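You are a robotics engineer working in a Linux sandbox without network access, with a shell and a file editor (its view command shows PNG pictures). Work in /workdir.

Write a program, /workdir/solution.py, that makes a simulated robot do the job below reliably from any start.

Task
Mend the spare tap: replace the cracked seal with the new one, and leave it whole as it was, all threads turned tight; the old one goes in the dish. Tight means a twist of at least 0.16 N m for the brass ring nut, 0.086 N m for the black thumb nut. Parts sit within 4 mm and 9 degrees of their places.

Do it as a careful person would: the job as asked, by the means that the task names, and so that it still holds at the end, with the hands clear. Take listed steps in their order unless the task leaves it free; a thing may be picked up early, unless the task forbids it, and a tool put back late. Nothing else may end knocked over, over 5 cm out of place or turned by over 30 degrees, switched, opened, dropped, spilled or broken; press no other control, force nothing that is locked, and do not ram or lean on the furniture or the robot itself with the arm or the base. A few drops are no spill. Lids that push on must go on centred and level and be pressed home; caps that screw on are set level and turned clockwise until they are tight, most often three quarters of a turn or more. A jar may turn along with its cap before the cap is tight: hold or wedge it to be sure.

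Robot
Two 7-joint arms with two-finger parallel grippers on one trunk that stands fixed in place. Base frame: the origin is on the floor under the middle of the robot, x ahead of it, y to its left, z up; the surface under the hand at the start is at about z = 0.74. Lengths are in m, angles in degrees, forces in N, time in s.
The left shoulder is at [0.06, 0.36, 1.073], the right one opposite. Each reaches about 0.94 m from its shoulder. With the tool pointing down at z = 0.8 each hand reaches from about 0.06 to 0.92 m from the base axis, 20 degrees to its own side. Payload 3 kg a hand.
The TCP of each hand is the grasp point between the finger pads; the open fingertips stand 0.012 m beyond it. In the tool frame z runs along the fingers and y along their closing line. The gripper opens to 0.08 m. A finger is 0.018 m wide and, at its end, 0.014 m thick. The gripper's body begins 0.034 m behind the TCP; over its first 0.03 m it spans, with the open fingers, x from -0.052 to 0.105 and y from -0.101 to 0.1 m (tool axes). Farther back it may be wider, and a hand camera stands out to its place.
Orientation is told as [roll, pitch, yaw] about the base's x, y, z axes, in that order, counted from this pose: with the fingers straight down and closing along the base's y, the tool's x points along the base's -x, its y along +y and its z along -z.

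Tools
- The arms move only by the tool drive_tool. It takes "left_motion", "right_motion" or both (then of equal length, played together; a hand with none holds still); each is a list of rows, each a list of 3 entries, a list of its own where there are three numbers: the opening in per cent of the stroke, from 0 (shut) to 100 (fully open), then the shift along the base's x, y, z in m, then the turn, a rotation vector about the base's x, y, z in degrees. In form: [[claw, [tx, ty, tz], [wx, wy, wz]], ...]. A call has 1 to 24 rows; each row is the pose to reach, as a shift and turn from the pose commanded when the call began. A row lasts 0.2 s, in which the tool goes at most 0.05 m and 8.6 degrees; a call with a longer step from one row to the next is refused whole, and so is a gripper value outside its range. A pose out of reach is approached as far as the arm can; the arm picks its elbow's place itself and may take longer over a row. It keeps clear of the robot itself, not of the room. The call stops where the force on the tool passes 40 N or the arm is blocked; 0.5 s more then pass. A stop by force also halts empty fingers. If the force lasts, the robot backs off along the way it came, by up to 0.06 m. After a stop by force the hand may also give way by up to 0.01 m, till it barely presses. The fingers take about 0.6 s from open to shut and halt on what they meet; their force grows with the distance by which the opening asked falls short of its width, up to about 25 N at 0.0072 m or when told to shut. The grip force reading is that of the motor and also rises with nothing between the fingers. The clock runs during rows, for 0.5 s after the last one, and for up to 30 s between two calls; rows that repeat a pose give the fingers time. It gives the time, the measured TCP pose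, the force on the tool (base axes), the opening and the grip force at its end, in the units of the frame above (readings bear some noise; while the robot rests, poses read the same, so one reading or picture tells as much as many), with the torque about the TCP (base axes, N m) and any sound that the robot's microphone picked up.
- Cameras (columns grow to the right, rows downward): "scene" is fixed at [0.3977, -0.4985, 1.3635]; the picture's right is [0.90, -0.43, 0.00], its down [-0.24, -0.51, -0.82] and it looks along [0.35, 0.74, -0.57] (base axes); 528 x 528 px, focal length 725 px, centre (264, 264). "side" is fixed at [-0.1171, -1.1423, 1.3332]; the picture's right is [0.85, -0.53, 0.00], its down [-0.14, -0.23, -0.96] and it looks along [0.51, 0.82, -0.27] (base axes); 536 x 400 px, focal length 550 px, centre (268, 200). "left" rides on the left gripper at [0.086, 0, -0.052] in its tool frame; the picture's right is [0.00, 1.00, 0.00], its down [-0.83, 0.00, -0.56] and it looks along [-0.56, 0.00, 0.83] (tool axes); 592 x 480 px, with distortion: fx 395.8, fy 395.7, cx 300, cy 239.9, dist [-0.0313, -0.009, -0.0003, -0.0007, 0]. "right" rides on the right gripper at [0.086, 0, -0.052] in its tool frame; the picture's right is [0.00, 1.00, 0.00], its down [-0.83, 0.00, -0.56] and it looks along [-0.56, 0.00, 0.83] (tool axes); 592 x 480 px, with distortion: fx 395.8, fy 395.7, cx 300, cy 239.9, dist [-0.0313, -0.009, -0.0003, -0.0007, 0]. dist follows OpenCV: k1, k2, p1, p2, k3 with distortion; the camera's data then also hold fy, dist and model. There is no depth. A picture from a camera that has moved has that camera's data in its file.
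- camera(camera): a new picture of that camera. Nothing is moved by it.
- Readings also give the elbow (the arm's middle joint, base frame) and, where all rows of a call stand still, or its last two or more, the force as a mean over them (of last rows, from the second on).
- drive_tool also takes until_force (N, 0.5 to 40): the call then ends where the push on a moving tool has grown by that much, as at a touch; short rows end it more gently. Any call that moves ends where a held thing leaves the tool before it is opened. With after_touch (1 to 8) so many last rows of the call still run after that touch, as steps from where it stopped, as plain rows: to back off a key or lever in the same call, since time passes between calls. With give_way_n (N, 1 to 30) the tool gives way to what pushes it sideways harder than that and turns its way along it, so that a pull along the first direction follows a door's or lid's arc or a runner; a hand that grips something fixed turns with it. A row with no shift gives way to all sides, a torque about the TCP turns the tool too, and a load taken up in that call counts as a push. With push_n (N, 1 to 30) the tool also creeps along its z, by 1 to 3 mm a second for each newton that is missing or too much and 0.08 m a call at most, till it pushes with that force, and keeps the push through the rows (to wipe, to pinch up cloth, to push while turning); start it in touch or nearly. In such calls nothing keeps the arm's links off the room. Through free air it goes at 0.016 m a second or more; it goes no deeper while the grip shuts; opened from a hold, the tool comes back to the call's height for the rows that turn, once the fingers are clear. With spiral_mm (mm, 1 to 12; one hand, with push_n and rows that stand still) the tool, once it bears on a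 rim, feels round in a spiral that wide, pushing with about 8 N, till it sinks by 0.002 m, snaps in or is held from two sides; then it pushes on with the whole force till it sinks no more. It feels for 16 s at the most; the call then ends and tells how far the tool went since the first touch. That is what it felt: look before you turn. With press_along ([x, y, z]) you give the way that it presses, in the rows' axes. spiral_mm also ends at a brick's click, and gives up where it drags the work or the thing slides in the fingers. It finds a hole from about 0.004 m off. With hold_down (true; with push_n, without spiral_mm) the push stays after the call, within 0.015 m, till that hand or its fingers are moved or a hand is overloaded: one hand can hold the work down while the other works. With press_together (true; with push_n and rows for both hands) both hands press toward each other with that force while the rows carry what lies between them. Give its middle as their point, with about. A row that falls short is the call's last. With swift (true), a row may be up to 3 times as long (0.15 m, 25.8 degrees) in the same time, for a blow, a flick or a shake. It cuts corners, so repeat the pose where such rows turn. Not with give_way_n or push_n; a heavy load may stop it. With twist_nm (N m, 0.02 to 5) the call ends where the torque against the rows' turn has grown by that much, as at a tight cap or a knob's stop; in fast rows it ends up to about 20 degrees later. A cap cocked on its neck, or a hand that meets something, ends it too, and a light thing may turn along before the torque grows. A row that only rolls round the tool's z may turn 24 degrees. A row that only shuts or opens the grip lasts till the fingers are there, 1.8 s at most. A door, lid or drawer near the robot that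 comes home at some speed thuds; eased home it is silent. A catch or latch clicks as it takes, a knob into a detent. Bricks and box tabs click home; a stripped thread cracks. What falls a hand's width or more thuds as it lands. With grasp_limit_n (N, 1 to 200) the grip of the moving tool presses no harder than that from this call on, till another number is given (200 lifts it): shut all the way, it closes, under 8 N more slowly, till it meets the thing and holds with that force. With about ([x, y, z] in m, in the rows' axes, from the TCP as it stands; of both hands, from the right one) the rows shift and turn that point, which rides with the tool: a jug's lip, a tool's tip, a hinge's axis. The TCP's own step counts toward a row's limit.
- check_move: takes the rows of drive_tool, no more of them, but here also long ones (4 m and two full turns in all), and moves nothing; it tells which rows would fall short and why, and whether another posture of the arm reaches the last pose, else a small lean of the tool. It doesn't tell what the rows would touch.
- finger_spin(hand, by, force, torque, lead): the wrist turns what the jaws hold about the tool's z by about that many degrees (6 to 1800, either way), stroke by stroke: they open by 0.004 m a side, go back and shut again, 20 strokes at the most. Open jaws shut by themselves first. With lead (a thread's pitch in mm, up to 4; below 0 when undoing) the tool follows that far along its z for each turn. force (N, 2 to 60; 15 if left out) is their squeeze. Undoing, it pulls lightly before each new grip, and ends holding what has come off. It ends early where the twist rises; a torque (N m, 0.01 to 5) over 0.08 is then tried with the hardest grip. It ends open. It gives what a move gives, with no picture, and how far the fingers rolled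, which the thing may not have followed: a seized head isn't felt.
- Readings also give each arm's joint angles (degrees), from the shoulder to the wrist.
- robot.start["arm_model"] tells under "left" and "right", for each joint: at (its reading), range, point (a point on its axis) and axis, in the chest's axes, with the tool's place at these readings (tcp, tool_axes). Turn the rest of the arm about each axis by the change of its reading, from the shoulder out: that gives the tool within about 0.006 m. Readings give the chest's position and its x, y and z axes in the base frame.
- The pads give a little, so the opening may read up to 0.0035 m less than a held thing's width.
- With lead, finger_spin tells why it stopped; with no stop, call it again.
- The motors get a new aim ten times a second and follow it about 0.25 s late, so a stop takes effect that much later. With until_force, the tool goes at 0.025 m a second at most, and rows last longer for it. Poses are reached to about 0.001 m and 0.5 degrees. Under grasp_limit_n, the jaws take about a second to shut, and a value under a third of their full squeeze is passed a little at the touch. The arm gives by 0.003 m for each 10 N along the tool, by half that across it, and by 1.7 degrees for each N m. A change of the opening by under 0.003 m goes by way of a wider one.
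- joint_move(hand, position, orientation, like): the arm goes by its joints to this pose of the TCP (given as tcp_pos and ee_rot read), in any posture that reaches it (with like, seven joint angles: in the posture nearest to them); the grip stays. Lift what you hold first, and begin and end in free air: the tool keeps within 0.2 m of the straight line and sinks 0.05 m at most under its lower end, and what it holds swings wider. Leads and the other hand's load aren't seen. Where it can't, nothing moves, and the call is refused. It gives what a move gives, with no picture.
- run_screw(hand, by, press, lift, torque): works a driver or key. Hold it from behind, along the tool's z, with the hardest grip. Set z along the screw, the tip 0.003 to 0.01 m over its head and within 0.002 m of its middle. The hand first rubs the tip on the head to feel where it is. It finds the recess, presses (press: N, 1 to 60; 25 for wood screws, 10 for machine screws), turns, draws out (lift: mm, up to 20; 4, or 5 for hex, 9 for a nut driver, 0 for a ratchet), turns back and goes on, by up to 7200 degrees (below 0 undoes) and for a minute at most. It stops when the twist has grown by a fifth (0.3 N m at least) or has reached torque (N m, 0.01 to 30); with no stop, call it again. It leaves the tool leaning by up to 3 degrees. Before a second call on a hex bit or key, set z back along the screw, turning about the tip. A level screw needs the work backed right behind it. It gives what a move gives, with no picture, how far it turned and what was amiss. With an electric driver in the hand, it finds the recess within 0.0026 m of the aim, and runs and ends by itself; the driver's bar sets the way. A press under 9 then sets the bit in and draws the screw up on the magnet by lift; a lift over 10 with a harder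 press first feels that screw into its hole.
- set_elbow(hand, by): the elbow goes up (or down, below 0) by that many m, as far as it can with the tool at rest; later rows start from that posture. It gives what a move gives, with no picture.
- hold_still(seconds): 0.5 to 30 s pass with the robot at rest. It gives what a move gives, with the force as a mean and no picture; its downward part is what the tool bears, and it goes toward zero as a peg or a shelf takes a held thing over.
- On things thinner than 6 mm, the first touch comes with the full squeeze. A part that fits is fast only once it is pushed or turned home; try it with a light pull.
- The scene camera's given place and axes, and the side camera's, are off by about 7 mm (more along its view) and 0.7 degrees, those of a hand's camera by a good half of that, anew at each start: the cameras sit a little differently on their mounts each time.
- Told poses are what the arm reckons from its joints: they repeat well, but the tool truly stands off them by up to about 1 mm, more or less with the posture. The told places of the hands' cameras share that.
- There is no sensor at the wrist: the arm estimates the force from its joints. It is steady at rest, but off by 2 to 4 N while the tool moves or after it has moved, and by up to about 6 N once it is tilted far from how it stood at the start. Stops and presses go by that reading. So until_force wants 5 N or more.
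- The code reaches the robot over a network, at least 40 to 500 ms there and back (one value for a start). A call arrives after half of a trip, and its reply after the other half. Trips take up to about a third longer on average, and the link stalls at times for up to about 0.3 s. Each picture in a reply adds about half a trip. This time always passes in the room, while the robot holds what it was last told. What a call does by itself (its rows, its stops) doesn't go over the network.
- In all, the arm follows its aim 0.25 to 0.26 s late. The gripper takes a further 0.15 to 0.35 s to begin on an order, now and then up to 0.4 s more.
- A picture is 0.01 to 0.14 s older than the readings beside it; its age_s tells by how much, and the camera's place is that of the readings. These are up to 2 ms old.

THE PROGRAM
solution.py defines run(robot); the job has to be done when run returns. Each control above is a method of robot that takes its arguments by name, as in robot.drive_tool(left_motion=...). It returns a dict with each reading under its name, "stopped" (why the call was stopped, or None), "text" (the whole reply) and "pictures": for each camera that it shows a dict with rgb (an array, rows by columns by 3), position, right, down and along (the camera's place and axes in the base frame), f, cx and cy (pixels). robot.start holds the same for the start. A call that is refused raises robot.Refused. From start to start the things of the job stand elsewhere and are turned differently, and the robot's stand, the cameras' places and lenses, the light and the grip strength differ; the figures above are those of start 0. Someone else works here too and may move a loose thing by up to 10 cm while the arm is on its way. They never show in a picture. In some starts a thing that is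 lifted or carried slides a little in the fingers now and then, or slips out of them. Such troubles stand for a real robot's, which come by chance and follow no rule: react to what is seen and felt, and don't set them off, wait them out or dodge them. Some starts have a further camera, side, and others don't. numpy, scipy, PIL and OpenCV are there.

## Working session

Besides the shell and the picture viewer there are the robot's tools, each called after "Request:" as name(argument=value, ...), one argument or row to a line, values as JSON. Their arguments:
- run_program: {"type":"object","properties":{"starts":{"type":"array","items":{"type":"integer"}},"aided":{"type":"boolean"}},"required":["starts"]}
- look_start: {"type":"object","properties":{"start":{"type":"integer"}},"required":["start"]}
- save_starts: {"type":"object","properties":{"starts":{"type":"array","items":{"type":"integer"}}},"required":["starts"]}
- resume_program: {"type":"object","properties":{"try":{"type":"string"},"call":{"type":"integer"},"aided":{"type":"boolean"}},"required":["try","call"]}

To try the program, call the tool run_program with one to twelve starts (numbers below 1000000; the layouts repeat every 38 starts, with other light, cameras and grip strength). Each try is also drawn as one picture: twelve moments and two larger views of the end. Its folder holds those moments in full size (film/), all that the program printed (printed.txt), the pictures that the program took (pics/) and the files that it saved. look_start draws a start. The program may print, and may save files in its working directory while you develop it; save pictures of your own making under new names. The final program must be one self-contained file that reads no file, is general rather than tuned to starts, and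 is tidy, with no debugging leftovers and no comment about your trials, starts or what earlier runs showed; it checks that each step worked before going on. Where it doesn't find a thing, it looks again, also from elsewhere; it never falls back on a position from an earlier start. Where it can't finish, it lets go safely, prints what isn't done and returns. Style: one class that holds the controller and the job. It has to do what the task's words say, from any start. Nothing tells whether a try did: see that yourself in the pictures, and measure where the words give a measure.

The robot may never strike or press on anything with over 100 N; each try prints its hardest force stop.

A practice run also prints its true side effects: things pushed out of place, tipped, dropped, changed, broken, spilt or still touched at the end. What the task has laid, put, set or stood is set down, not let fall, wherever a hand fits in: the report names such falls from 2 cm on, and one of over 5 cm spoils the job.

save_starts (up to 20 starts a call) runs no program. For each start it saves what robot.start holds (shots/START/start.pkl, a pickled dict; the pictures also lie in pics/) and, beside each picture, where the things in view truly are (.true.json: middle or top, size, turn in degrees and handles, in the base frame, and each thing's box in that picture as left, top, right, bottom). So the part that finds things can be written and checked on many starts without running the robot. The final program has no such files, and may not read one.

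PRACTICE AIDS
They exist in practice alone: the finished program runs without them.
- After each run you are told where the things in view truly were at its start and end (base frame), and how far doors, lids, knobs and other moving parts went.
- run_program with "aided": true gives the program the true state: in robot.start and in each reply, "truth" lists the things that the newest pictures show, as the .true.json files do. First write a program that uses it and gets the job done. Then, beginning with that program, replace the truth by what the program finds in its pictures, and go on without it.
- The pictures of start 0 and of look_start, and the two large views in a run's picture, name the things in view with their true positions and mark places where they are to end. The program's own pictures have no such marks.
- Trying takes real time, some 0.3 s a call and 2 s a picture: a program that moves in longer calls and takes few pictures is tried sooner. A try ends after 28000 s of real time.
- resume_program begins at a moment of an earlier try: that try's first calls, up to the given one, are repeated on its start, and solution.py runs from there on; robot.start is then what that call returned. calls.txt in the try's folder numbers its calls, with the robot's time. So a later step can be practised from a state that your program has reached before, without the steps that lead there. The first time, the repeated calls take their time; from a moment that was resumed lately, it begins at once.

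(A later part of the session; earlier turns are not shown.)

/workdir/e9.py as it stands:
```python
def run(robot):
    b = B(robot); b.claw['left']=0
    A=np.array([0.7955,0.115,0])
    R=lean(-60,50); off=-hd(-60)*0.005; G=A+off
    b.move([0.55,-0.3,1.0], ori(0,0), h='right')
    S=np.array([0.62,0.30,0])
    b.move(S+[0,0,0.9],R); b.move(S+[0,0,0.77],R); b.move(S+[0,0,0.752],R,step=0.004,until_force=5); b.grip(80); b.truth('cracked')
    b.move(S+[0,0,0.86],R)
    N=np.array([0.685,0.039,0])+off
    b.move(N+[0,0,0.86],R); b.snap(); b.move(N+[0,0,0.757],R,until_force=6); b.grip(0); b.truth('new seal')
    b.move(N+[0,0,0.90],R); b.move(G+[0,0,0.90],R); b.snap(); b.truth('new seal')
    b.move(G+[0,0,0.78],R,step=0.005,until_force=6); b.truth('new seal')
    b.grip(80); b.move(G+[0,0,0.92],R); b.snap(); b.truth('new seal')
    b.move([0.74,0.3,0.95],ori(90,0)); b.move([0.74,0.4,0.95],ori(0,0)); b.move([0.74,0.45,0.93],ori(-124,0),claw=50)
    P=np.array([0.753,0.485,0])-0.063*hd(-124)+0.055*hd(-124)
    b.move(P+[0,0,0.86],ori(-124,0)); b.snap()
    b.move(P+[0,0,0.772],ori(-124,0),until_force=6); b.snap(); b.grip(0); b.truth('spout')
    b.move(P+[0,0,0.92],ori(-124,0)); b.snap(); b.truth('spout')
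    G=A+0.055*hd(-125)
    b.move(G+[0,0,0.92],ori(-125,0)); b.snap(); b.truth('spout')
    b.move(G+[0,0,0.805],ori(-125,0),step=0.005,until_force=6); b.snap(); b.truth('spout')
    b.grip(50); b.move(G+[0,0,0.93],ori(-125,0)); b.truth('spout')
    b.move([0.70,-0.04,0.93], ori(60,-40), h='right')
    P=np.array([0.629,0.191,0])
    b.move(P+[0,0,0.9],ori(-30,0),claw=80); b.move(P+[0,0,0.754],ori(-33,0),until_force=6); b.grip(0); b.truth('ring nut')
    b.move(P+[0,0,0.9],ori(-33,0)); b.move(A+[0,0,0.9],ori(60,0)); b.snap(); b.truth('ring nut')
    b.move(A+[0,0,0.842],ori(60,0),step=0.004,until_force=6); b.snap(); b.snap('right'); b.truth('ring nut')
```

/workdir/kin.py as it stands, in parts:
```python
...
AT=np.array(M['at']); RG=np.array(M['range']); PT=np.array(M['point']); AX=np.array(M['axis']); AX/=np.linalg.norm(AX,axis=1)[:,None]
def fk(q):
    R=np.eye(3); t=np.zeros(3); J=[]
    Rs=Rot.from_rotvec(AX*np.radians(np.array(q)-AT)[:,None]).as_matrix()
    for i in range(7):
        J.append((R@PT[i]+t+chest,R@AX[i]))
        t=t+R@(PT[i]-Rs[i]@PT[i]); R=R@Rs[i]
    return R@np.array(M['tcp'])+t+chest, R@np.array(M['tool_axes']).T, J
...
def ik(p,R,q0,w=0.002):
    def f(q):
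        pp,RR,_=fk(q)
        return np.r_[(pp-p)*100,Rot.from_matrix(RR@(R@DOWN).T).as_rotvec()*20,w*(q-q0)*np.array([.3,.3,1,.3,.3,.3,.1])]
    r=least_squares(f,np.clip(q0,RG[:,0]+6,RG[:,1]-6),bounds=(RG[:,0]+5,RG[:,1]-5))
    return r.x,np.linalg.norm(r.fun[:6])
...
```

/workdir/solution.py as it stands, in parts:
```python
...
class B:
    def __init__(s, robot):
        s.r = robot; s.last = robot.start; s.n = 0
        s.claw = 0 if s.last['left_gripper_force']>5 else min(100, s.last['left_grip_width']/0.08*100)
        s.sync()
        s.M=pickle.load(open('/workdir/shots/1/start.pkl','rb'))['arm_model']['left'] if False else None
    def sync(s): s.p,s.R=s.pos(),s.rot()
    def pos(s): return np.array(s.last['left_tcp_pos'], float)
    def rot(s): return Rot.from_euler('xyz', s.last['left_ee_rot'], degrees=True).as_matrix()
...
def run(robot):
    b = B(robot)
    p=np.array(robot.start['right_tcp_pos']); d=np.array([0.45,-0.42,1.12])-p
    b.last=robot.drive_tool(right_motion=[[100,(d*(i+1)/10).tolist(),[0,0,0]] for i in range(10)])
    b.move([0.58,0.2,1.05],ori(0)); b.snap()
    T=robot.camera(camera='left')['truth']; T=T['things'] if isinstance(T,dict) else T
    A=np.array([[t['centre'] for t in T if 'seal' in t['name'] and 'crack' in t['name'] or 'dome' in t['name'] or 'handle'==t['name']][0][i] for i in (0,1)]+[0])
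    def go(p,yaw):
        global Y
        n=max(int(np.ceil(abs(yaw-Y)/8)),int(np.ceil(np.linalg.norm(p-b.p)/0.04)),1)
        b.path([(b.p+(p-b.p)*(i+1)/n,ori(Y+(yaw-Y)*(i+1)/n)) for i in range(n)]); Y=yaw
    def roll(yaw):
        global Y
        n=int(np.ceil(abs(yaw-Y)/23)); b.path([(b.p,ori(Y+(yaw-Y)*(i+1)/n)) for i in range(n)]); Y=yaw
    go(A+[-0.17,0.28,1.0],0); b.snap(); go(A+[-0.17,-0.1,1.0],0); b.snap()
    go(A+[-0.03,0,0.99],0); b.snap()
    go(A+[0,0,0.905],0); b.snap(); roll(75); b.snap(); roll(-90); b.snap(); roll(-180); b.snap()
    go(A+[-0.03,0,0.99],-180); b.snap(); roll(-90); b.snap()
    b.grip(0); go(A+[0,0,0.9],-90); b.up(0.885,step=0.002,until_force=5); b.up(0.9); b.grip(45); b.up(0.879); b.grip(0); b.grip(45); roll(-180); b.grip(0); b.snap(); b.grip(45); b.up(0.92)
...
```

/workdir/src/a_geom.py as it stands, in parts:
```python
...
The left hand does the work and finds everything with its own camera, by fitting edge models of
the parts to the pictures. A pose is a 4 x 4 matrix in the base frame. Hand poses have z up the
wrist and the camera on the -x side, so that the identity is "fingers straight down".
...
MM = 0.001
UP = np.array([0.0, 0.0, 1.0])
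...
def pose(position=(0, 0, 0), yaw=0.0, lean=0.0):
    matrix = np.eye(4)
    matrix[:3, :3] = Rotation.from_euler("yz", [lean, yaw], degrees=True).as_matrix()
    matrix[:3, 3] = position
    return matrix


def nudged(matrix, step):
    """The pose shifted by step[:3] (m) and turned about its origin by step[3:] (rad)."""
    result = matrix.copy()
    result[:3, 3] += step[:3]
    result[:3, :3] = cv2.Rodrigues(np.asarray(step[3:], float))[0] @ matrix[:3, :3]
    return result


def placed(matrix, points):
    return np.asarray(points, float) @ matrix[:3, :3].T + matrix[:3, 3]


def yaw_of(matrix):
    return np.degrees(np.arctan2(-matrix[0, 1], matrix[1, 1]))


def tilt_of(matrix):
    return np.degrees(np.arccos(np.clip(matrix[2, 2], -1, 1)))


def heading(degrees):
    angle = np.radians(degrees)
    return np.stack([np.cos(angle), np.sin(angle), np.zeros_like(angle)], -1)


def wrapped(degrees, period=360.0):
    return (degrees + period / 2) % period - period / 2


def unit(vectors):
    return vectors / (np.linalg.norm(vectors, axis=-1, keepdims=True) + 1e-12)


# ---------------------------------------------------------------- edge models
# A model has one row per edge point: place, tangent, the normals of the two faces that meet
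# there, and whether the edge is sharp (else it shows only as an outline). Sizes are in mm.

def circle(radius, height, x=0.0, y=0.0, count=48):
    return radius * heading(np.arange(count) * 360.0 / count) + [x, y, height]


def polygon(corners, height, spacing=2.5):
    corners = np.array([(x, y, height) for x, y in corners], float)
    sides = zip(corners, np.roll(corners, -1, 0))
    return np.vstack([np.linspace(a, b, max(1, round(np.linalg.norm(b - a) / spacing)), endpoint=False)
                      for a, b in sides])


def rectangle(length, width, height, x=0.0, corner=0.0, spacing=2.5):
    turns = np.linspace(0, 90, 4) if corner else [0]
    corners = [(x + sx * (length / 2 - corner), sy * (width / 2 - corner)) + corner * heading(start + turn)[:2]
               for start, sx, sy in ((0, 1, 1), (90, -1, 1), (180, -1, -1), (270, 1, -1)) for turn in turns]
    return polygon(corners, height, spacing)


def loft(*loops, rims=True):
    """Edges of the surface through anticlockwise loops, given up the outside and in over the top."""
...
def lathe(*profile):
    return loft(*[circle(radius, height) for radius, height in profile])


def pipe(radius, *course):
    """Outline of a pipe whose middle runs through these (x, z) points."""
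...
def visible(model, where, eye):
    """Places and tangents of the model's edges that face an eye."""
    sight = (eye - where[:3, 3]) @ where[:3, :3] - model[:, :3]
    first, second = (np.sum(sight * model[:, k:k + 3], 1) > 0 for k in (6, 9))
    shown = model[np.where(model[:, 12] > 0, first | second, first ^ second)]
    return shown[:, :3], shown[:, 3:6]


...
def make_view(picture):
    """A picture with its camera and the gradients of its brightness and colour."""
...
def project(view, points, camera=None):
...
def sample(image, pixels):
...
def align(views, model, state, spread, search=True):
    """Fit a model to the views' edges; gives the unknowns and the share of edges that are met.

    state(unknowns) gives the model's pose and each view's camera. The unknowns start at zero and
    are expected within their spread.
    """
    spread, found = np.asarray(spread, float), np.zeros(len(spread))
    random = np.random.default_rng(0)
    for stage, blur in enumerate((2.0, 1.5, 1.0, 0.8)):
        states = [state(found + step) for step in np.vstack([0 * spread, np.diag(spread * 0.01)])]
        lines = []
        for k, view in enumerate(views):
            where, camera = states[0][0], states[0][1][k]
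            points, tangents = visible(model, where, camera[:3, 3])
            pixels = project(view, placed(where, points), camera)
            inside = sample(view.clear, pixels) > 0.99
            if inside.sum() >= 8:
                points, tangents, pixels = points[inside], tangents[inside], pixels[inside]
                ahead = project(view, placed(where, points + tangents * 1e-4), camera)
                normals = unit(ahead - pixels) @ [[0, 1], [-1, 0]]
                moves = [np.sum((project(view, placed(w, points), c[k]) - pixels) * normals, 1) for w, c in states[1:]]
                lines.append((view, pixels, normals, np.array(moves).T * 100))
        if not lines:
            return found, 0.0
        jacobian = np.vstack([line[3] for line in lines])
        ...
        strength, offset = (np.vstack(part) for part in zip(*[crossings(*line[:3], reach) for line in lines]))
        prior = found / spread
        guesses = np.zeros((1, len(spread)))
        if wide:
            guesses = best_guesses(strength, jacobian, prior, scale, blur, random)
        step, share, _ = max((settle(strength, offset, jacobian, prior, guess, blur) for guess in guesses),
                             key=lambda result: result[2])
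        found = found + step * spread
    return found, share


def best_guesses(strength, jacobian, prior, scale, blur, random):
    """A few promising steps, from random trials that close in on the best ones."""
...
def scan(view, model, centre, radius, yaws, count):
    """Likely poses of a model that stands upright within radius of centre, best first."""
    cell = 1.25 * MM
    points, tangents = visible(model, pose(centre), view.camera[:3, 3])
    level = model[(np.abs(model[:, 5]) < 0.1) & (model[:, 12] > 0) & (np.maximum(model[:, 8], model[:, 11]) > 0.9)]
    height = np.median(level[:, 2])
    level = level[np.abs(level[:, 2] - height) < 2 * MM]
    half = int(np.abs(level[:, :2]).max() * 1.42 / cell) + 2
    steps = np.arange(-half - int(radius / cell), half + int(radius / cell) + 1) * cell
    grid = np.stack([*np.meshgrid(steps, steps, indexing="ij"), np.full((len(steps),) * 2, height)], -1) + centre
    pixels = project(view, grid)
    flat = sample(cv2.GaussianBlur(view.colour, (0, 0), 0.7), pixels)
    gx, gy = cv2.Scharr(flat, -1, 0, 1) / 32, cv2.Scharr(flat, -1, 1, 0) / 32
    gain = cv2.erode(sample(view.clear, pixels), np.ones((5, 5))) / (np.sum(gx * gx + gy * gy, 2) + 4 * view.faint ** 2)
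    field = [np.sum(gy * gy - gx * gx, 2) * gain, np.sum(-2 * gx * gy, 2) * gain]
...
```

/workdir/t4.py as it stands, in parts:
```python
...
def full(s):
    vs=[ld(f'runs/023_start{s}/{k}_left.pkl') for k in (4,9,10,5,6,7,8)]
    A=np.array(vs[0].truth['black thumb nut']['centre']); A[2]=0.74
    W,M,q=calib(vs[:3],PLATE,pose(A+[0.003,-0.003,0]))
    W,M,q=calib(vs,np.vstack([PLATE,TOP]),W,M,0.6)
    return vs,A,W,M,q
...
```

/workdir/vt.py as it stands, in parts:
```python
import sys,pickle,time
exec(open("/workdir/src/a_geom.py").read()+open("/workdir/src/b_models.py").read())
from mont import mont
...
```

View /workdir/v/b.png

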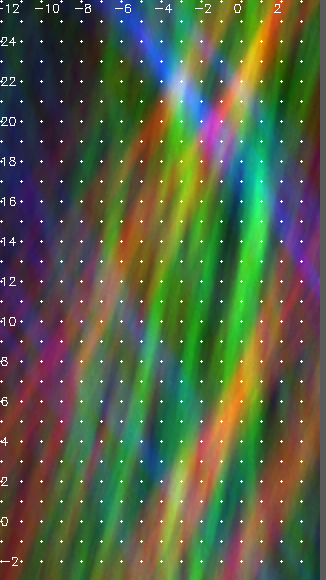

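```bash
cd /workdir && grep -h "finger_spin" e*.py | cut -c1-220 | sort -u; grep -h ">>" runs/*/printed.txt | sed 's/[0-9.-]\+/N/g' | cut -c1-330 | sort | uniq -c | sort -rn | head -20; grep -ho "stop=.*" runs/*/printed.txt | sed 's/[0-9.-]\+/N/g' | cut -c1-260| sort | uniq -c | sort -rn | head -20; grep -h -B1 "finger_spin" runs/00[5-9]_start1/printed.txt runs/01[49]_start1/printed.txt | cut -c1-110
```

```text
        b.call('finger_spin', hand='left', by=-1000, lead=-1.0); b.truth('thumb')
        b.call('finger_spin', hand='left', by=-1000, lead=-1.5); b.truth('ring nut')
        r=b.call('finger_spin',hand='left',by=900,lead=0.8,torque=0.13,force=12); b.truth('thumb','handle')
        r=b.call('finger_spin',hand='left',by=900,lead=1.0,torque=0.13,force=12); b.truth('thumb','handle')
        r=b.call('finger_spin',hand='left',by=900,lead=1.5,torque=0.25,force=15); b.truth('ring nut')
    b.call('finger_spin', hand='left', by=-1000, lead=-1.0); b.truth('thumb')
    b.call('finger_spin', hand='left', by=-1000, lead=-1.5); b.truth('ring nut')
    b.call('finger_spin', hand='left', by=-360, lead=-1.0); b.truth('thumb')
      8     >> ['fingers rolled: N', 'strokes: N']
      3     >> ['stops so far: N, the hardest at N N']
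      2     >> ['fingers rolled: N', 'strokes: N', 'stopped: the twist at the wrist rose to the torque asked for']
      2     >> ['fingers rolled: N', 'strokes: N', 'stopped: it has come off its thread and is still held']
      1     >> ['heard: thud', 'stops so far: N, the hardest at N N', 'fingers rolled: N', 'strokes: N', 'stopped: the grip shut on nothing']
    492 stop=None
     45 stop=stopped in row N (left hand): the force on the tool changed by as much as was asked; the commanded pose now lies on the row's line, as far along as the tool got
      2 stop=the twist at the wrist rose to the torque asked for
      2 stop=stopped in row N (left hand): the force on the tool passed its limit at N N (the readings are from after the stop); the commanded pose is now the measured one
      2 stop=it has come off its thread and is still held
      1 stop=the grip shut on nothing
[25.0] drive_tool: p=[0.7947, 0.1153, 0.8786] r=[0.4, 0.0, 0.1] F=[-1.1, 4.1, 2.5] T=[0.07, -0.15, 0.12] w=0.0
[57.9] finger_spin: p=[0.7952, 0.1154, 0.8794] r=[0.1, 0.5, 0.1] F=[-0.3, 1.1, 2.4] T=[0.03, -0.24, 0.03] w=0.
--
     T black thumb nut [0.795, 0.115, 0.872] 70.0 0 [0.865, 0.879]
[121.2] finger_spin: p=[0.7958, 0.1149, 0.8819] r=[0.5, 0.0, 90.3] F=[1.3, 0.3, 1.5] T=[0.03, 0.04, 0.2] w=0.0
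--
[194.1] finger_spin: p=[0.7957, 0.1147, 0.8897] r=[0.5, -0.1, 90.1] F=[0.0, -0.1, 2.6] T=[0.01, 0.01, 0.0] w=0
--
[260.7] drive_tool: p=[0.796, 0.1151, 0.8411] r=[-0.1, -0.4, -29.9] F=[1.8, -0.2, 0.6] T=[0.12, 0.04, 0.1] w=0
[327.1] finger_spin: p=[0.7956, 0.1149, 0.8444] r=[-0.8, 0.2, 90.2] F=[0.8, 0.2, 1.0] T=[0.25, -0.08, 0.15] w=
--
[403.7] finger_spin: p=[0.7959, 0.1144, 0.8487] r=[0.2, 0.2, 91.4] F=[0.0, 0.0, 2.5] T=[0.12, -0.27, 0.1] w=0.
--
     T brass ring nut [0.795, 0.115, 0.84] -91.0 0 [0.834, 0.846]
[449.4] finger_spin: p=[0.7959, 0.1156, 0.8554] r=[-0.3, 0.3, 92.0] F=[0.7, -0.2, 1.1] T=[0.08, -0.3, 0.05] w=
--
     T brass ring nut [0.795, 0.115, 0.841] -121.0 0 [0.835, 0.847]
[567.2] finger_spin: p=[0.7959, 0.1154, 0.8439] r=[-0.8, 0.6, -120.0] F=[1.0, -0.1, 2.3] T=[-0.01, 0.13, 0.13]
--
     T brass ring nut [0.795, 0.115, 0.837] 58.0 0 [0.831, 0.843]
[633.1] finger_spin: p=[0.7955, 0.116, 0.8412] r=[-1.3, 0.5, -120.0] F=[-0.4, -1.0, 3.5] T=[0.26, -0.22, 0.14]
--
     T brass ring nut [0.795, 0.115, 0.833] -124.0 0 [0.827, 0.839]
[662.5] finger_spin: p=[0.7952, 0.1149, 0.8406] r=[-1.3, 0.1, -144.6] F=[2.2, -0.4, 1.7] T=[0.2, 0.06, 0.1] w=
--
[839.4] move: p=[0.7958, 0.1162, 0.8857] r=[1.2, -0.8, -178.9] F=[-1.2, -0.1, 0.9] T=[0.05, -0.28, 0.15] w=0.0
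[899.3] finger_spin: p=[0.7961, 0.1153, 0.8826] r=[1.0, -1.3, -179.3] F=[0.7, -0.9, 1.3] T=[0.33, -0.14, 0.06]
--
     T black thumb nut [0.795, 0.115, 0.874] -107.0 0 [0.867, 0.881]
[959.0] finger_spin: p=[0.7969, 0.1155, 0.8805] r=[0.3, -0.8, -179.8] F=[0.5, 0.0, 2.2] T=[-0.03, -0.07, -0.18
--
     T black thumb nut [0.795, 0.115, 0.872] 72.0 0 [0.865, 0.879]
[1009.6] finger_spin: p=[0.7963, 0.1147, 0.879] r=[-0.8, -0.1, -57.5] F=[-0.8, -0.5, 3.1] T=[0.26, -0.1, -0.05
```

```bash
cd /workdir && cat > t9.py <<'EOF'
from kin import *
np.set_printoptions(precision=0,suppress=True,linewidth=150)
print(RG.T)
def ori(y,t): return Rot.from_euler('xyz',[0,t,y],degrees=True).as_matrix()
for x in (0.58,0.7,0.82):
  for y in (-0.12,0.1,0.3,0.52):
    q,e=ik(np.array([x,y,.756]),ori(0,0),np.array([5,50,10,80,-10,60,15.]))
    q2,e2=ik(np.array([x,y,.756]),ori(120,50),np.array([15,50,10,80,-40,60,120.]))
    print(x,y,q,round(e,2),'|',q2,round(e2,2))
EOF
python3 t9.py; grep -h "r=\[.*, \(49\|50\)\.[0-9], 1[12]" runs/01[12]_start1/printed.txt | cut -c1-200 | awk 'NR%5==0' | sed 's/F=.*q=/q=/' | head; cat e12.py | head -30
```

```text
[[-164.  -99. -164.    6. -164.  -33. -209.]
 [ 164.   99.  164.  174.  164.  179.  119.]]
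0.58 -0.12 [ 33.  54.  12.  85. -14.  43.  50.] 0.0 | [  3.  71.  47. 107.  13. -28. 114.] 0.0
0.58 0.1 [ 15.  38.  11. 118. -15.  26.  37.] 0.0 | [ 14.  37.   9. 121. 125.  30.  19.] 0.0
0.58 0.3 [ -5.  32.   9. 130. -15.  19.  17.] 0.0 | [-12.  34.  10. 129. 100.  39.  22.] 0.0
0.58 0.52 [-26.  34.   8. 126. -12.  21.  -9.] 0.0 | [-38.  39.  10. 119.  68.  48.  31.] 0.0
0.7 -0.12 [36. 84.  4. 27. -4. 69. 38.] 0.08 | [  7.  75.  41.  82.  12.  -9. 114.] 0.0
0.7 0.1 [ 13.  51.  10.  90. -13.  40.  29.] 0.0 | [  9.  49.  13.  99. 102.  24.  39.] 0.0
0.7 0.3 [ -4.  45.   9. 103. -12.  33.  13.] 0.0 | [-13.  45.  13. 107.  85.  35.  39.] 0.0
0.7 0.52 [-22.  47.   8.  99. -10.  35.  -8.] 0.0 | [-35.  51.  13.  97.  60.  48.  46.] 0.0
0.82 -0.12 [32. 85.  0. 27. -0. 55. 32.] 7.45 | [ 25.  94.  23.  27.  27.  22. 114.] 1.23
0.82 0.1 [18. 84.  1. 27. -2. 68. 19.] 0.31 | [ 4. 66. 19. 72. 66. 23. 69.] 0.0
0.82 0.3 [ -2.  65.   9.  63. -11.  53.   9.] 0.0 | [-13.  62.  16.  79.  63.  35.  61.] 0.0
0.82 0.52 [-17.  69.   9.  55. -10.  56.  -8.] 0.0 | [-30.  70.  16.  63.  46.  53.  65.] 0.0
[549.9] hold_still: p=[0.7932, 0.119, 0.7864] r=[0.1, 50.1, 119.7] q=[21.8, 55.8, -9.0, 82.9, 93.6, 37.5, 60.3] stop=None
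[556.6] move: p=[0.7926, 0.1198, 0.8293] r=[0.1, 50.2, 120.2] q=[23.6, 50.6, -11.1, 86.4, 92.1, 38.1, 63.4] stop=None
[570.1] move: p=[0.62, 0.3007, 0.7699] r=[0.0, 49.9, 120.0] q=[14.0, 35.8, -16.2, 123.6, 102.5, 50.6, 30.8] stop=None
[581.5] move: p=[0.6824, 0.0442, 0.7575] r=[-0.4, 50.0, 119.6] q=[30.5, 48.8, -5.9, 98.8, 114.5, 31.0, 42.3] stop=None
[591.3] drive_tool: p=[0.7937, 0.1197, 0.8402] r=[0.2, 50.1, 120.2] q=[22.3, 49.2, -9.4, 86.8, 89.7, 37.4, 64.7] stop=None
def run(robot):
    b = B(robot)
    A=np.array([0.7957,0.1151,0.92])
    b.move(A,ori(0),hold=2)
    def show(tag,d): print(tag,np.array(d)*1e3,'meas',(b.pos()-A)*1e3,b.last['left_ee_rot'],b.last['left_joint angles'])
    for ax in np.eye(3)[:2]:
        for k in list(range(1,12))+list(range(10,-1,-1)):
            d=ax*k*0.0002; b.move(A+d,quiet=True); show('cmd',d)
    for k in list(range(1,10))+list(range(8,-1,-1)):
        b.move(A,ori(0,k*0.1),quiet=True); show('rot',[k*1e-4])
    for k in range(10):
        d=np.array([k*0.00015,-k*0.00015,0]); b.move(A+d+[0,0,0.005],quiet=True); b.move(A+d,quiet=True); show('via z',d)
    for k in range(10):
        d=np.array([k*0.00015,-k*0.00015,0]); b.move(A+d+[0.004,0.004,0],quiet=True); b.move(A+d,quiet=True); show('via xy',d)
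```

```bash
cd /workdir && python3 - <<'EOF'
s=open('src/a_geom.py').read()
s=s.replace('''def placed(matrix, points):''','''def raised(matrix, by):
    return nudged(matrix, [0, 0, by, 0, 0, 0])


def placed(matrix, points):''')
s=s.replace('''    return np.degrees(np.arctan2(-matrix[0, 1], matrix[1, 1]))
''','''    """The turn about the vertical, counted within the span that the left wrist can roll through."""
    return wrapped(np.degrees(np.arctan2(-matrix[0, 1], matrix[1, 1])) + 50) - 50
''')
s=s.replace('''

# ---------------------------------------------------------------- edge models''','''

def rotation_between(start, end):
    return Rotation.from_matrix(end[:3, :3] @ start[:3, :3].T).as_rotvec(degrees=True)


def gap(first, second):
    """Distance (mm) and angle (degrees) between two poses."""
    return np.linalg.norm(first[:3, 3] - second[:3, 3]) / MM, np.linalg.norm(rotation_between(first, second))


def course(start, end, stride=0.04, swing=8.0):
    """Poses from start to end, at most stride (m) and swing (degrees) apart."""
    ends = np.array([[*p[:3, 3], yaw_of(p), *rotation_between(pose(), pose(yaw=-yaw_of(p)) @ p)] for p in (start, end)])
    change = ends[1] - ends[0]
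    count = int(max(np.linalg.norm(change[:3]) / stride, np.linalg.norm(change[3:]) / swing)) + 1
    return [pose(row[:3], row[3]) @ nudged(pose(), [0, 0, 0, *np.radians(row[4:])])
            for row in np.linspace(*ends, count + 1)[1:]]


# ---------------------------------------------------------------- edge models''')
s=s.replace('''        lines = []
        for k, view in enumerate(views):''','''        lines, in_view = [], 0.0
        for k, view in enumerate(views):''')
s=s.replace('''            if inside.sum() >= 8:''','''            in_view = max(in_view, inside.mean())
            if inside.sum() >= 8:''')
s=s.replace('''    return found, share


def best_guesses''','''    return found, share * min(1.0, in_view / 0.7)


def best_guesses''')
s=s.replace('''    points, tangents = visible(model, pose(centre), view.camera[:3, 3])
    level =''','''    level =''')
s=s.replace('''    height = np.median(level[:, 2])
    level = level[np.abs(level[:, 2] - height) < 2 * MM]''','''    level = level[level[:, 2] > level[:, 2].max() - 3.5 * MM]
    height = level[:, 2].mean()''')
s+='''

def table_spot(view, height):
    """Where the middle of the picture meets a level surface."""
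    eye, along = view.camera[:3, 3], view.camera[:3, 2]
    return eye + along * (height - eye[2]) / along[2]


def bare_table(view, grey):
    """Mask of the picture's large smooth patches that have the table's hue."""
    smooth = cv2.GaussianBlur(view.colour, (0, 0), 1.5)
    slope = np.linalg.norm(np.dstack([cv2.Scharr(smooth, -1, 1, 0), cv2.Scharr(smooth, -1, 0, 1)]), axis=2) / 32
    plain = (slope < 0.022) & (np.linalg.norm(smooth[..., 1:] - grey, axis=2) < 0.075) & (view.clear > 0)
    plain = cv2.morphologyEx(plain.astype(np.uint8), cv2.MORPH_OPEN, np.ones((5, 5)))
    _, labels, sizes, _ = cv2.connectedComponentsWithStats(plain)
    return (plain * (sizes[:, cv2.CC_STAT_AREA] > 6000)[labels]).astype(np.float32)
'''
open('src/a_geom.py','w').write(s)
EOF
cat > src/b_models.py <<'EOF'


# ---------------------------------------------------------------- the tap, its parts and the hand

PLATE = np.vstack([loft(rectangle(99.4, 129.4, 0.5, spacing=4), rectangle(99.4, 129.4, 15.3, spacing=4))]
                  + [loft(circle(3.9, 17, x, y, 16)) for x in (-38, 38) for y in (-53, 53)])
POST = np.vstack([lathe((18, 96.3), (16, 98.3)), lathe((13.2, 98.5), (13.2, 105.7), (11.2, 107.7)),
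                  lathe((8.7, 107.7), (8.7, 112))])
DISH_RIM = rectangle(99.4, 84.4, 20, corner=12, spacing=4)
DISH = loft(DISH_RIM * [0.945, 0.935, 0.075], DISH_RIM, DISH_RIM * [0.945, 0.935, 1.1])
SEAL = lathe((25, 0), (25, 9), (20.8, 9), (19.6, 7.7), (19.6, 1.2))
TUBE = pipe(8.1, (26, 23), (45, 23), (90, 57), (125, 57), (140, 45), (140, 18))
SPOUT = np.vstack([lathe((25, 0), (25, 45.5), (24.5, 46), (20.8, 46), (19.6, 44.8), (19.6, 1.2)), TUBE])
HEXAGON = 26 * heading(np.arange(6) * 60.0)[:, :2]
RING = np.vstack([loft(polygon(HEXAGON, 0), polygon(HEXAGON, 12)), lathe((18, 12), (18, 0))])
DOME = np.vstack([lathe((23.7, 0), (23.7, 7.7)), lathe((13.5, 12.5), (13.5, 1)),
                  loft(circle(23.7, 7.7), circle(22, 10.3), circle(19, 12.3), rims=False)])
LEVER = np.vstack([loft(rectangle(68, 15.7, 2.3, x=47.7), rectangle(68, 15.7, 7, x=47.7)),
                   loft(rectangle(65.5, 11.6, 9, x=46.7))])
HANDLE = np.vstack([lathe((14.3, 0), (14.3, 11), (13.6, 12)), loft(rectangle(9.7, 9.7, 12, spacing=1.5)), LEVER])
THUMB = lathe((10.5, 0.3), (10.5, 12.5), (9, 14))


def grip(place, width, yaw=0.0, lean=0.0, spare=16.0):
    """A way to hold a part: the hand's pose in the part's frame, the width held and the room left round it."""
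    return SimpleNamespace(hand=pose(np.array(place) * MM, yaw, lean), width=width * MM, open=(width + spare) * MM)


def thing(model, turn, face, hue=None, **fitting):
    """A thing that looks the same after a turn by so many degrees (0: after any turn).

    face is a circle on its top (radius, height); hue is the way its colour differs from the table's.
    Parts of the tap also have, in mm above the table: seat, the height of their underside when home;
    mouth, the heights between which they find their way onto the post; rest, how far they slide down.
    grips[0] is the grip for work on the tap, the others serve to shift a part on the table.
    """
    return SimpleNamespace(model=model, turn=turn, face=circle(*face, count=24) * MM, hue=hue, **fitting)


# A seal sits too deep on the post for an upright hand, so the hand leans beside the post.
LEAN_YAW = 120.0
SEAL_GRIPS = [grip((5, 0, 16), 48.7, lean=50), grip((0, 0, 14), 48.7),
              grip((0, 0, 16.5), 48.7, lean=22), grip((0, 0, 16.5), 48.7, lean=-18)]
RIM_GRIP = grip((0, 21.5, 14), 7.0, spare=9)
SEAL_FIT = dict(seat=31, mouth=(88, 82.5), rest=31, grips=SEAL_GRIPS)
THINGS = {
    "plate": thing(PLATE, 180, (42, 16), hue=(1, 0)),
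    "dish": thing(DISH, 180, (36, 12), hue=(0.8, 0.6)),
    "old seal": thing(SEAL, 0, (22.8, 9), **SEAL_FIT),
    "new seal": thing(SEAL, 0, (22.8, 9), hue=(-1, 0), **SEAL_FIT),
    "spout": thing(SPOUT, 360, (22.8, 46), seat=40, mouth=(88, 82), rest=40,
                   grips=[grip((55, 0, 32), 16.8, spare=22), grip((55, 0, 32), 16.8, yaw=180, spare=22)]),
    "ring nut": thing(RING, 60, (20.5, 12), hue=(0.9, -0.4), seat=86, mouth=(100, 94.5), rest=95,
                      grips=[grip((0, 0, 14), 51.3, yaw=30)], pitch=1.5, twist=0.3),
    "dome": thing(DOME, 0, (17, 12), seat=98, mouth=(108, 102), rest=98, grips=[grip((0, 0, 14), 46.2)]),
    "handle": thing(HANDLE, 360, (10, 12), seat=112, mouth=(124.5, 118), rest=112.5,
                    grips=[grip((0, 0, 14), 27.2, yaw=180), grip((0, 0, 14), 27.2)]),
    "thumb nut": thing(THUMB, 0, (5, 14), seat=124, mouth=(135, 129.5), rest=130,
                       grips=[grip((0, 0, 14.5), 20.0)], pitch=1.0, twist=0.16),
}
STACK = ["thumb nut", "handle", "dome", "ring nut", "spout"]
NUTS = ("thumb nut", "ring nut")
STUD_TOP = 133.5 * MM
THUMB_TOP = 138 * MM
FINGERTIP = 12 * MM


def block(xs, ys, zs):
    """Points on the faces of a box, given by its bounds in mm."""
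    axes = [np.linspace(low, high, int((high - low) / 9) + 2) for low, high in (xs, ys, zs)]
    points = np.stack(np.meshgrid(*axes), -1).reshape(-1, 3)
    return points[((points == points.min(0)) | (points == points.max(0))).any(1)] * MM


HAND_BODY = np.vstack([block((-20, 20), (-101, 101), (34, 70)), block((-32, 32), (-101, 101), (70, 110)),
                       block((20, 52), (-45, 45), (44, 110)), block((-106, -20), (-24, 24), (48, 90)),
                       block((-45, 45), (-45, 45), (110, 190))])
FINGER = np.vstack([block((-9, 9), (0, 14), (-12, 6)), block((-10, 10), (4, 26), (6, 20)),
                    block((-12, 12), (10, 38), (20, 34))])


def fingers(opening):
    return [(FINGER + [0, opening / 2, 0]) * [1, side, 1] for side in (1, -1)]


def hand_points(opening):
    return np.vstack([HAND_BODY, *fingers(opening)])
EOF
cat > src/c_job.py <<'EOF'


# ---------------------------------------------------------------- the controller and the job

TABLE_HEIGHT = 0.74
SHOULDER = np.array([0.06, 0.36, 1.073])
WRIST = np.array([0.0, 0.0, 0.21])
REACH = 0.805
STROKE = 0.08
TOUCH = 7.0
HOVER = 0.075
CLEAR = 0.155
TRAVEL = 0.2
ATTEMPTS = 5
# Hand places (from the tap's foot) and yaws from which the camera sees the bench.
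LOOKOUTS = [((-0.17, -0.10, 0.26), 0), ((-0.19, 0.09, 0.29), 0), ((-0.17, 0.28, 0.26), 0),
            ((-0.05, 0.26, 0.25), 0), ((-0.09, 0.22, 0.25), -90), ((-0.09, -0.07, 0.25), -90),
            ((-0.09, 0.0, 0.25), -180)]


class TapMender:
    def __init__(self, robot):
        self.robot = robot
        self.reading = robot.start
        self.aim = self.hand()
        self.claw = 100.0
        self.mount = pose()
        self.grey = None
        self.tap = None
        self.home = {}
        self.mounted = {}
        self.lying = {}
        self.held = None
        self.grasp = None
        self.hold = None
        self.clutter = np.zeros((0, 3))
        self.bench = None
        self.reserved = {}

    # ------------------------------------------------------------ moving

    def hand(self):
        measured = pose(self.reading["left_tcp_pos"])
        measured[:3, :3] = Rotation.from_euler("xyz", self.reading["left_ee_rot"], degrees=True).as_matrix()
        return measured

    def width(self):
        return self.reading["left_grip_width"]

    def drive(self, poses, **options):
        """Run through the poses; gives the reason if the arm stopped on the way."""
        for first in range(0, len(poses), 24):
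            batch = poses[first:first + 24]
            rows = [[self.claw, (p[:3, 3] - self.aim[:3, 3]).tolist(), rotation_between(self.aim, p).tolist()]
                    for p in batch]
            self.reading = self.robot.drive_tool(left_motion=rows, **options)
            self.aim = batch[-1]
            if self.reading["stopped"]:
                measured = self.hand()
                nearest = min(batch, key=lambda p: sum(gap(p, measured)))
                self.aim = raised(nearest, measured[2, 3] - nearest[2, 3])
                if gap(self.aim, measured)[0] > 3 or "measured one" in self.reading["stopped"]:
                    self.aim = measured
                break
        self.check_hold()
        return self.reading["stopped"]

    def check_hold(self):
        if self.held and self.width() < 0.4 * self.hold.width:
            name, self.lying[self.held] = self.held, self.held_pose()
            self.held = None
            raise RuntimeError(f"the {name} slipped out of the fingers")

    def move(self, *targets):
        """Go through free air, and let the measured pose correct the reckoning of the aim."""
        stops = [self.aim, *targets]
        stopped = self.drive([p for a, b in zip(stops, stops[1:]) for p in course(a, b)] + [targets[-1]])
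        measured = self.hand()
        distance, angle = gap(self.aim, measured)
        if stopped or distance > 8 or angle > 5:
            self.aim = measured
            raise RuntimeError(f"the hand did not get there: {stopped or 'out of reach'}")
        share = 1.0 if distance > 1.2 or angle > 0.8 else 0.3
        error = np.r_[measured[:3, 3] - self.aim[:3, 3], np.radians(rotation_between(self.aim, measured))]
        self.aim = nudged(self.aim, share * error)

    def feel(self, target, stride=4 * MM):
        """Go slowly, and stop at a touch; tells whether there was one."""
        return bool(self.drive(course(self.aim, target, stride), until_force=TOUCH))

    def travel(self, target):
        """Go up, over and down, as low as the things on the bench allow."""
        obstacles = self.obstacles()
        body = hand_points(self.width())
        if self.held:
            body = np.vstack([body, placed(np.linalg.inv(self.grasp), THINGS[self.held].model[:, :3])])
        lowest = max(self.aim[2, 3], target[2, 3])
        highest = max(lowest, self.tap[2, 3] + TRAVEL)
        for level in (lowest, highest):
            stops = [raised(p, level - p[2, 3]) for p in (self.aim, target)]
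            if (tilt_of(self.aim) > 35) != (tilt_of(target) > 35):
                stops = [raised(p, highest - p[2, 3]) for p in (self.aim, target)]
                stops.insert(1, pose([*(self.tap[:2, 3] + [-0.12, 0.05]), highest], 40))
                break
            if all(self.room(obstacles, placed(p, body)) > 15 * MM for p in course(*stops, 0.02)):
                break
        self.move(*stops, target)

    def set_opening(self, opening):
        self.claw = float(np.clip(100 * opening / STROKE, 0, 100))
        self.drive([self.aim])

    def close_on(self, name, hold, where):
        """Shut the fingers on a part that is at this pose."""
        self.claw = 0.0
        self.drive([self.aim], grasp_limit_n=200)
        if abs(self.width() - hold.width) > max(3.5 * MM, 0.15 * hold.width):
            width = self.width()
            self.set_opening(max(hold.open, width + 8 * MM))
            raise RuntimeError(f"the fingers shut at {width / MM:.0f} mm, not on the {name}")
        self.held, self.hold = name, hold
        self.grasp = np.linalg.inv(where) @ self.hand()
        self.lying.pop(name, None)
        self.mounted.pop(name, None)

    def let_go(self):
        """Open the fingers; gives the pose at which the part is left."""
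        where, self.held = self.held_pose(), None
        self.set_opening(self.hold.open)
        return where

    def held_pose(self):
        return self.hand() @ np.linalg.inv(self.grasp)

    def move_right_hand_aside(self):
        way = np.array([0.45, -0.42, 1.12]) - self.reading["right_tcp_pos"]
        count = int(np.linalg.norm(way) / 0.04) + 1
        rows = [[100, (way * (k + 1) / count).tolist(), [0, 0, 0]] for k in range(count)]
        self.reading = self.robot.drive_tool(right_motion=rows)

    # ------------------------------------------------------------ seeing

    def look(self):
        reply = self.robot.camera(camera="left")
        self.reading = {**self.reading, **reply}
        self.check_hold()
        view = make_view(reply["pictures"]["left"])
        view.camera = view.told @ self.mount
        if not self.held:
            for finger in fingers(self.width()):
                outline = cv2.convexHull(project(view, placed(self.hand(), finger)).astype(np.int32))
                cv2.fillConvexPoly(view.clear, outline, 0)
            view.clear = cv2.erode(view.clear, np.ones((9, 9)))
        return view

    def has_hue(self, view, name, where):
        """Whether the thing's top has its own colour; plain parts must not be strongly coloured."""
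        spec = THINGS[name]
        tint = np.median(sample(view.colour, project(view, placed(where, spec.face))), 0)[1:] - self.grey
        if spec.hue:
            return tint @ spec.hue > 0.08 and unit(tint) @ spec.hue > 0.8
        return -0.1 < tint[0] < 0.25

    def spot(self, view, name, centre, radius):
        """Poses and scores of what looks like this thing on the table near centre, best first."""
        spec = THINGS[name]
        yaws = np.arange(0, max(spec.turn, 1), 4)
        found = [fit([view], spec.model, guess, (1.5, 1.5, 0.7, 0, 0, 2 * bool(spec.turn)))
                 for guess in scan(view, spec.model, centre, radius, yaws, 6)]
        found = [(where, score) for where, score in found if score > 0.25 and self.has_hue(view, name, where)]
        return sorted(found, key=lambda result: -result[1])

    def confirm(self, view, name, guess):
        """The pose of a thing that lies on the table near the guess, or None."""
        spec = THINGS[name]
        centre = np.r_[guess[:2, 3], self.tap[2, 3]]
        where, score = fit([view], spec.model, pose(centre, yaw_of(guess)), (3, 3, 0.7, 0, 0, 4 * bool(spec.turn)))
        if score > 0.33 and self.has_hue(view, name, where):
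            return where
        return next((where for where, score in self.spot(view, name, centre, 0.12)
                     if score > 0.33 and not self.taken(name, where)), None)

    def taken(self, name, where):
        """Whether another thing is known to be at this place."""
        others = [other for key, other in {**self.lying, "tap": self.tap}.items() if key not in (name, "dish")]
        return not THINGS[name].hue and any(np.linalg.norm(other[:2, 3] - where[:2, 3]) < 0.02 for other in others)

    def lookouts(self):
        return [pose(self.tap[:3, 3] + place, yaw) for place, yaw in LOOKOUTS]

    def search(self, name):
        """Look for a thing all over the bench, beginning near where it last was."""
        last = self.lying.pop(name, self.tap)
        for lookout in sorted(self.lookouts(), key=lambda p: gap(p @ pose((0.11, 0, -0.25)), last)[0]):
            self.travel(lookout)
            view = self.look()
            found = self.spot(view, name, table_spot(view, self.tap[2, 3]), 0.24)
            for guess in [where for where, _ in found if not self.taken(name, where)][:2]:
                where = self.inspect(name, guess)
                if where is not None:
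                    self.lying[name] = where
                    return
        raise RuntimeError(f"the {name} is nowhere to be seen")

    def inspect(self, name, guess):
        """Take a close look at a place; gives the thing's pose there, or None."""
        outward = np.degrees(np.arctan2(*(guess[:2, 3] - SHOULDER[:2])[::-1]))
        for back in np.arange(0.02, 0.12, 0.02):
            lookout = pose([*guess[:2, 3], self.tap[2, 3] + CLEAR + 0.015], outward) @ pose((-back, 0, 0))
            if self.reachable(lookout):
                self.travel(lookout)
                return self.confirm(self.look(), name, guess)
        return None

    def locate(self, name):
        """Make sure of where a loose thing lies now."""
        where = self.inspect(name, self.lying[name]) if name in self.lying else None
        if where is None:
            self.search(name)
        else:
            self.lying[name] = where
        return self.lying[name]

    def measure_grasp(self, view):
        """Find out how the part sits in the fingers, as it may have slid."""
        spec, expected = THINGS[self.held], self.held_pose()
        turns = bool(spec.turn)
        near, near_score = fit([view], spec.model, expected, (1.2, 1.2, 0.7, 0.6, 0.6, 1.5 * turns))
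        far, far_score = fit([view], spec.model, expected, (3, 3, 3, 5, 5, 5 * turns))
        far, far_score = fit([view], spec.model, far, (1, 1, 1, 2, 2, 2 * turns))
        where, score = (far, far_score) if far_score > near_score + 0.04 else (near, near_score)
        if score > 0.2:
            self.grasp = np.linalg.inv(where) @ self.hand()
        return score > 0.2

    def on_post(self, view, name):
        """The pose of a part that is on the post, or None."""
        spec = THINGS[name]
        last = self.mounted.get(name, self.home[name])
        yaws = np.arange(0, 60, 15) if spec.turn == 60 else [0]
        fits = [fit([view], spec.model, last @ pose(yaw=yaw), (0.7, 0.7, 2, 2, 2, 5 * bool(spec.turn))) for yaw in yaws]
        where, score = max(fits, key=lambda result: result[1])
        return where if score > 0.2 else None

    # ------------------------------------------------------------ survey

    def find_plate(self):
        for x, y in ((0.58, 0.2), (0.52, 0.0), (0.55, 0.4), (0.4, 0.2), (0.68, 0.2)):
            self.move(pose((x, y, TABLE_HEIGHT + 0.31)))
            view = self.look()
            self.grey = np.median(view.colour[100:240, 150:450, 1:], (0, 1))
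            centre = table_spot(view, TABLE_HEIGHT)
            found = [fit([view], PLATE, guess, (2, 2, 4, 0, 0, 2))
                     for guess in scan(view, PLATE, centre, 0.25, np.arange(-90, 90, 3), 6)]
            found = [result for result in found if result[1] > 0.33 and self.has_hue(view, "plate", result[0])]
            if found:
                where = max(found, key=lambda result: result[1])[0]
                self.tap = pose([*where[:2, 3], TABLE_HEIGHT], yaw_of(where))
                return
        raise RuntimeError("the tap is nowhere to be seen")

    def calibrate(self, views, model, doubt):
        """Fit the tap's place and the camera's seat on the hand to the views together."""
        spread = np.r_[np.full(3, 3 * MM * doubt), np.radians([0.5 * doubt] * 3),
                       4 * MM * doubt, 4 * MM * doubt, 0.1 * MM, np.radians([0.2, 0.2, 1])]

        def state(x):
            return nudged(self.tap, x[6:]), [view.told @ nudged(self.mount, x[:6]) for view in views]

        found, score = align(views, model, state, spread)
        self.tap, self.mount = nudged(self.tap, found[6:]), nudged(self.mount, found[:6])
        for view in views:
            view.camera = view.told @ self.mount
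        return score

    def survey(self):
        """Find the tap, learn how its parts stand, and map the bench."""
        self.find_plate()
        wide = []
        for lookout in self.lookouts():
            self.move(lookout)
            wide.append(self.look())
        whole = np.vstack([PLATE, THUMB + np.r_[0, 0, THINGS["thumb nut"].seat * MM, np.zeros(10)]])
        self.calibrate(wide, PLATE, 1.0)
        self.calibrate(wide, whole, 0.7)
        close = []
        for yaw in (-180, -90, 0, 60):
            self.move(pose(self.tap[:3, 3] + (THUMB_TOP + 0.03) * UP, yaw))
            close.append(self.look())
        self.calibrate(wide + close, whole, 0.5)
        self.touch_tap()
        if self.calibrate(wide[:2] + wide[-2:] + close, whole, 0.4) < 0.35:
            raise RuntimeError("the pictures of the tap do not agree")
        self.tap = pose([*placed(self.tap, [0, 0, 0.11])[:2], self.tap[2, 3]], yaw_of(self.tap))
        for name in STACK + ["old seal", "new seal"]:
            self.home[name] = pose(self.tap[:3, 3] + THINGS[name].seat * MM * UP)
        for name, model in (("handle", LEVER), ("spout", TUBE)):
            fits = [fit(wide[:2] + wide[-2:], model, self.home[name] @ pose(yaw=yaw), (0, 0, 0, 0, 0, 4))
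                    for yaw in range(0, 360, 12)]
            self.home[name] = max(fits, key=lambda result: result[1])[0]
        self.mounted = {name: self.home[name] for name in STACK + ["old seal"]}
        for name in ("dish", "new seal"):
            found = [result for view in wide[:3] for result in self.spot(view, name, table_spot(view, self.tap[2, 3]), 0.24)]
            if found:
                self.lying[name] = max(found, key=lambda result: result[1])[0]
            else:
                self.search(name)
        self.map_bench(wide)

    def touch_tap(self):
        """Take the tap's height from a touch on the thumb nut."""
        top = pose(placed(self.tap, [0, 0, THUMB_TOP + FINGERTIP]), yaw_of(self.aim))
        self.set_opening(0)
        self.move(raised(top, 8 * MM))
        if not self.feel(raised(top, -10 * MM), 2 * MM):
            raise RuntimeError("the top of the tap is not where it was seen")
        error = self.hand()[2, 3] - top[2, 3]
        self.tap = raised(self.tap, error)
        self.move(raised(top, 0.02))
        self.set_opening(STROKE)

    def map_bench(self, views):
        """Note where the table is bare, and take everything else on it as an obstacle."""
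        cell = 0.01
        steps = [np.arange(-0.32, 0.12, cell), np.arange(-0.36, 0.46, cell), np.arange(0, 0.17, 2 * cell)]
        grid = np.stack(np.meshgrid(*steps, indexing="ij"), -1) + self.tap[:3, 3]
        free = np.zeros(grid.shape[:3], bool)
        for view in views:
            pixels = project(view, grid).reshape(len(grid), -1, 2)
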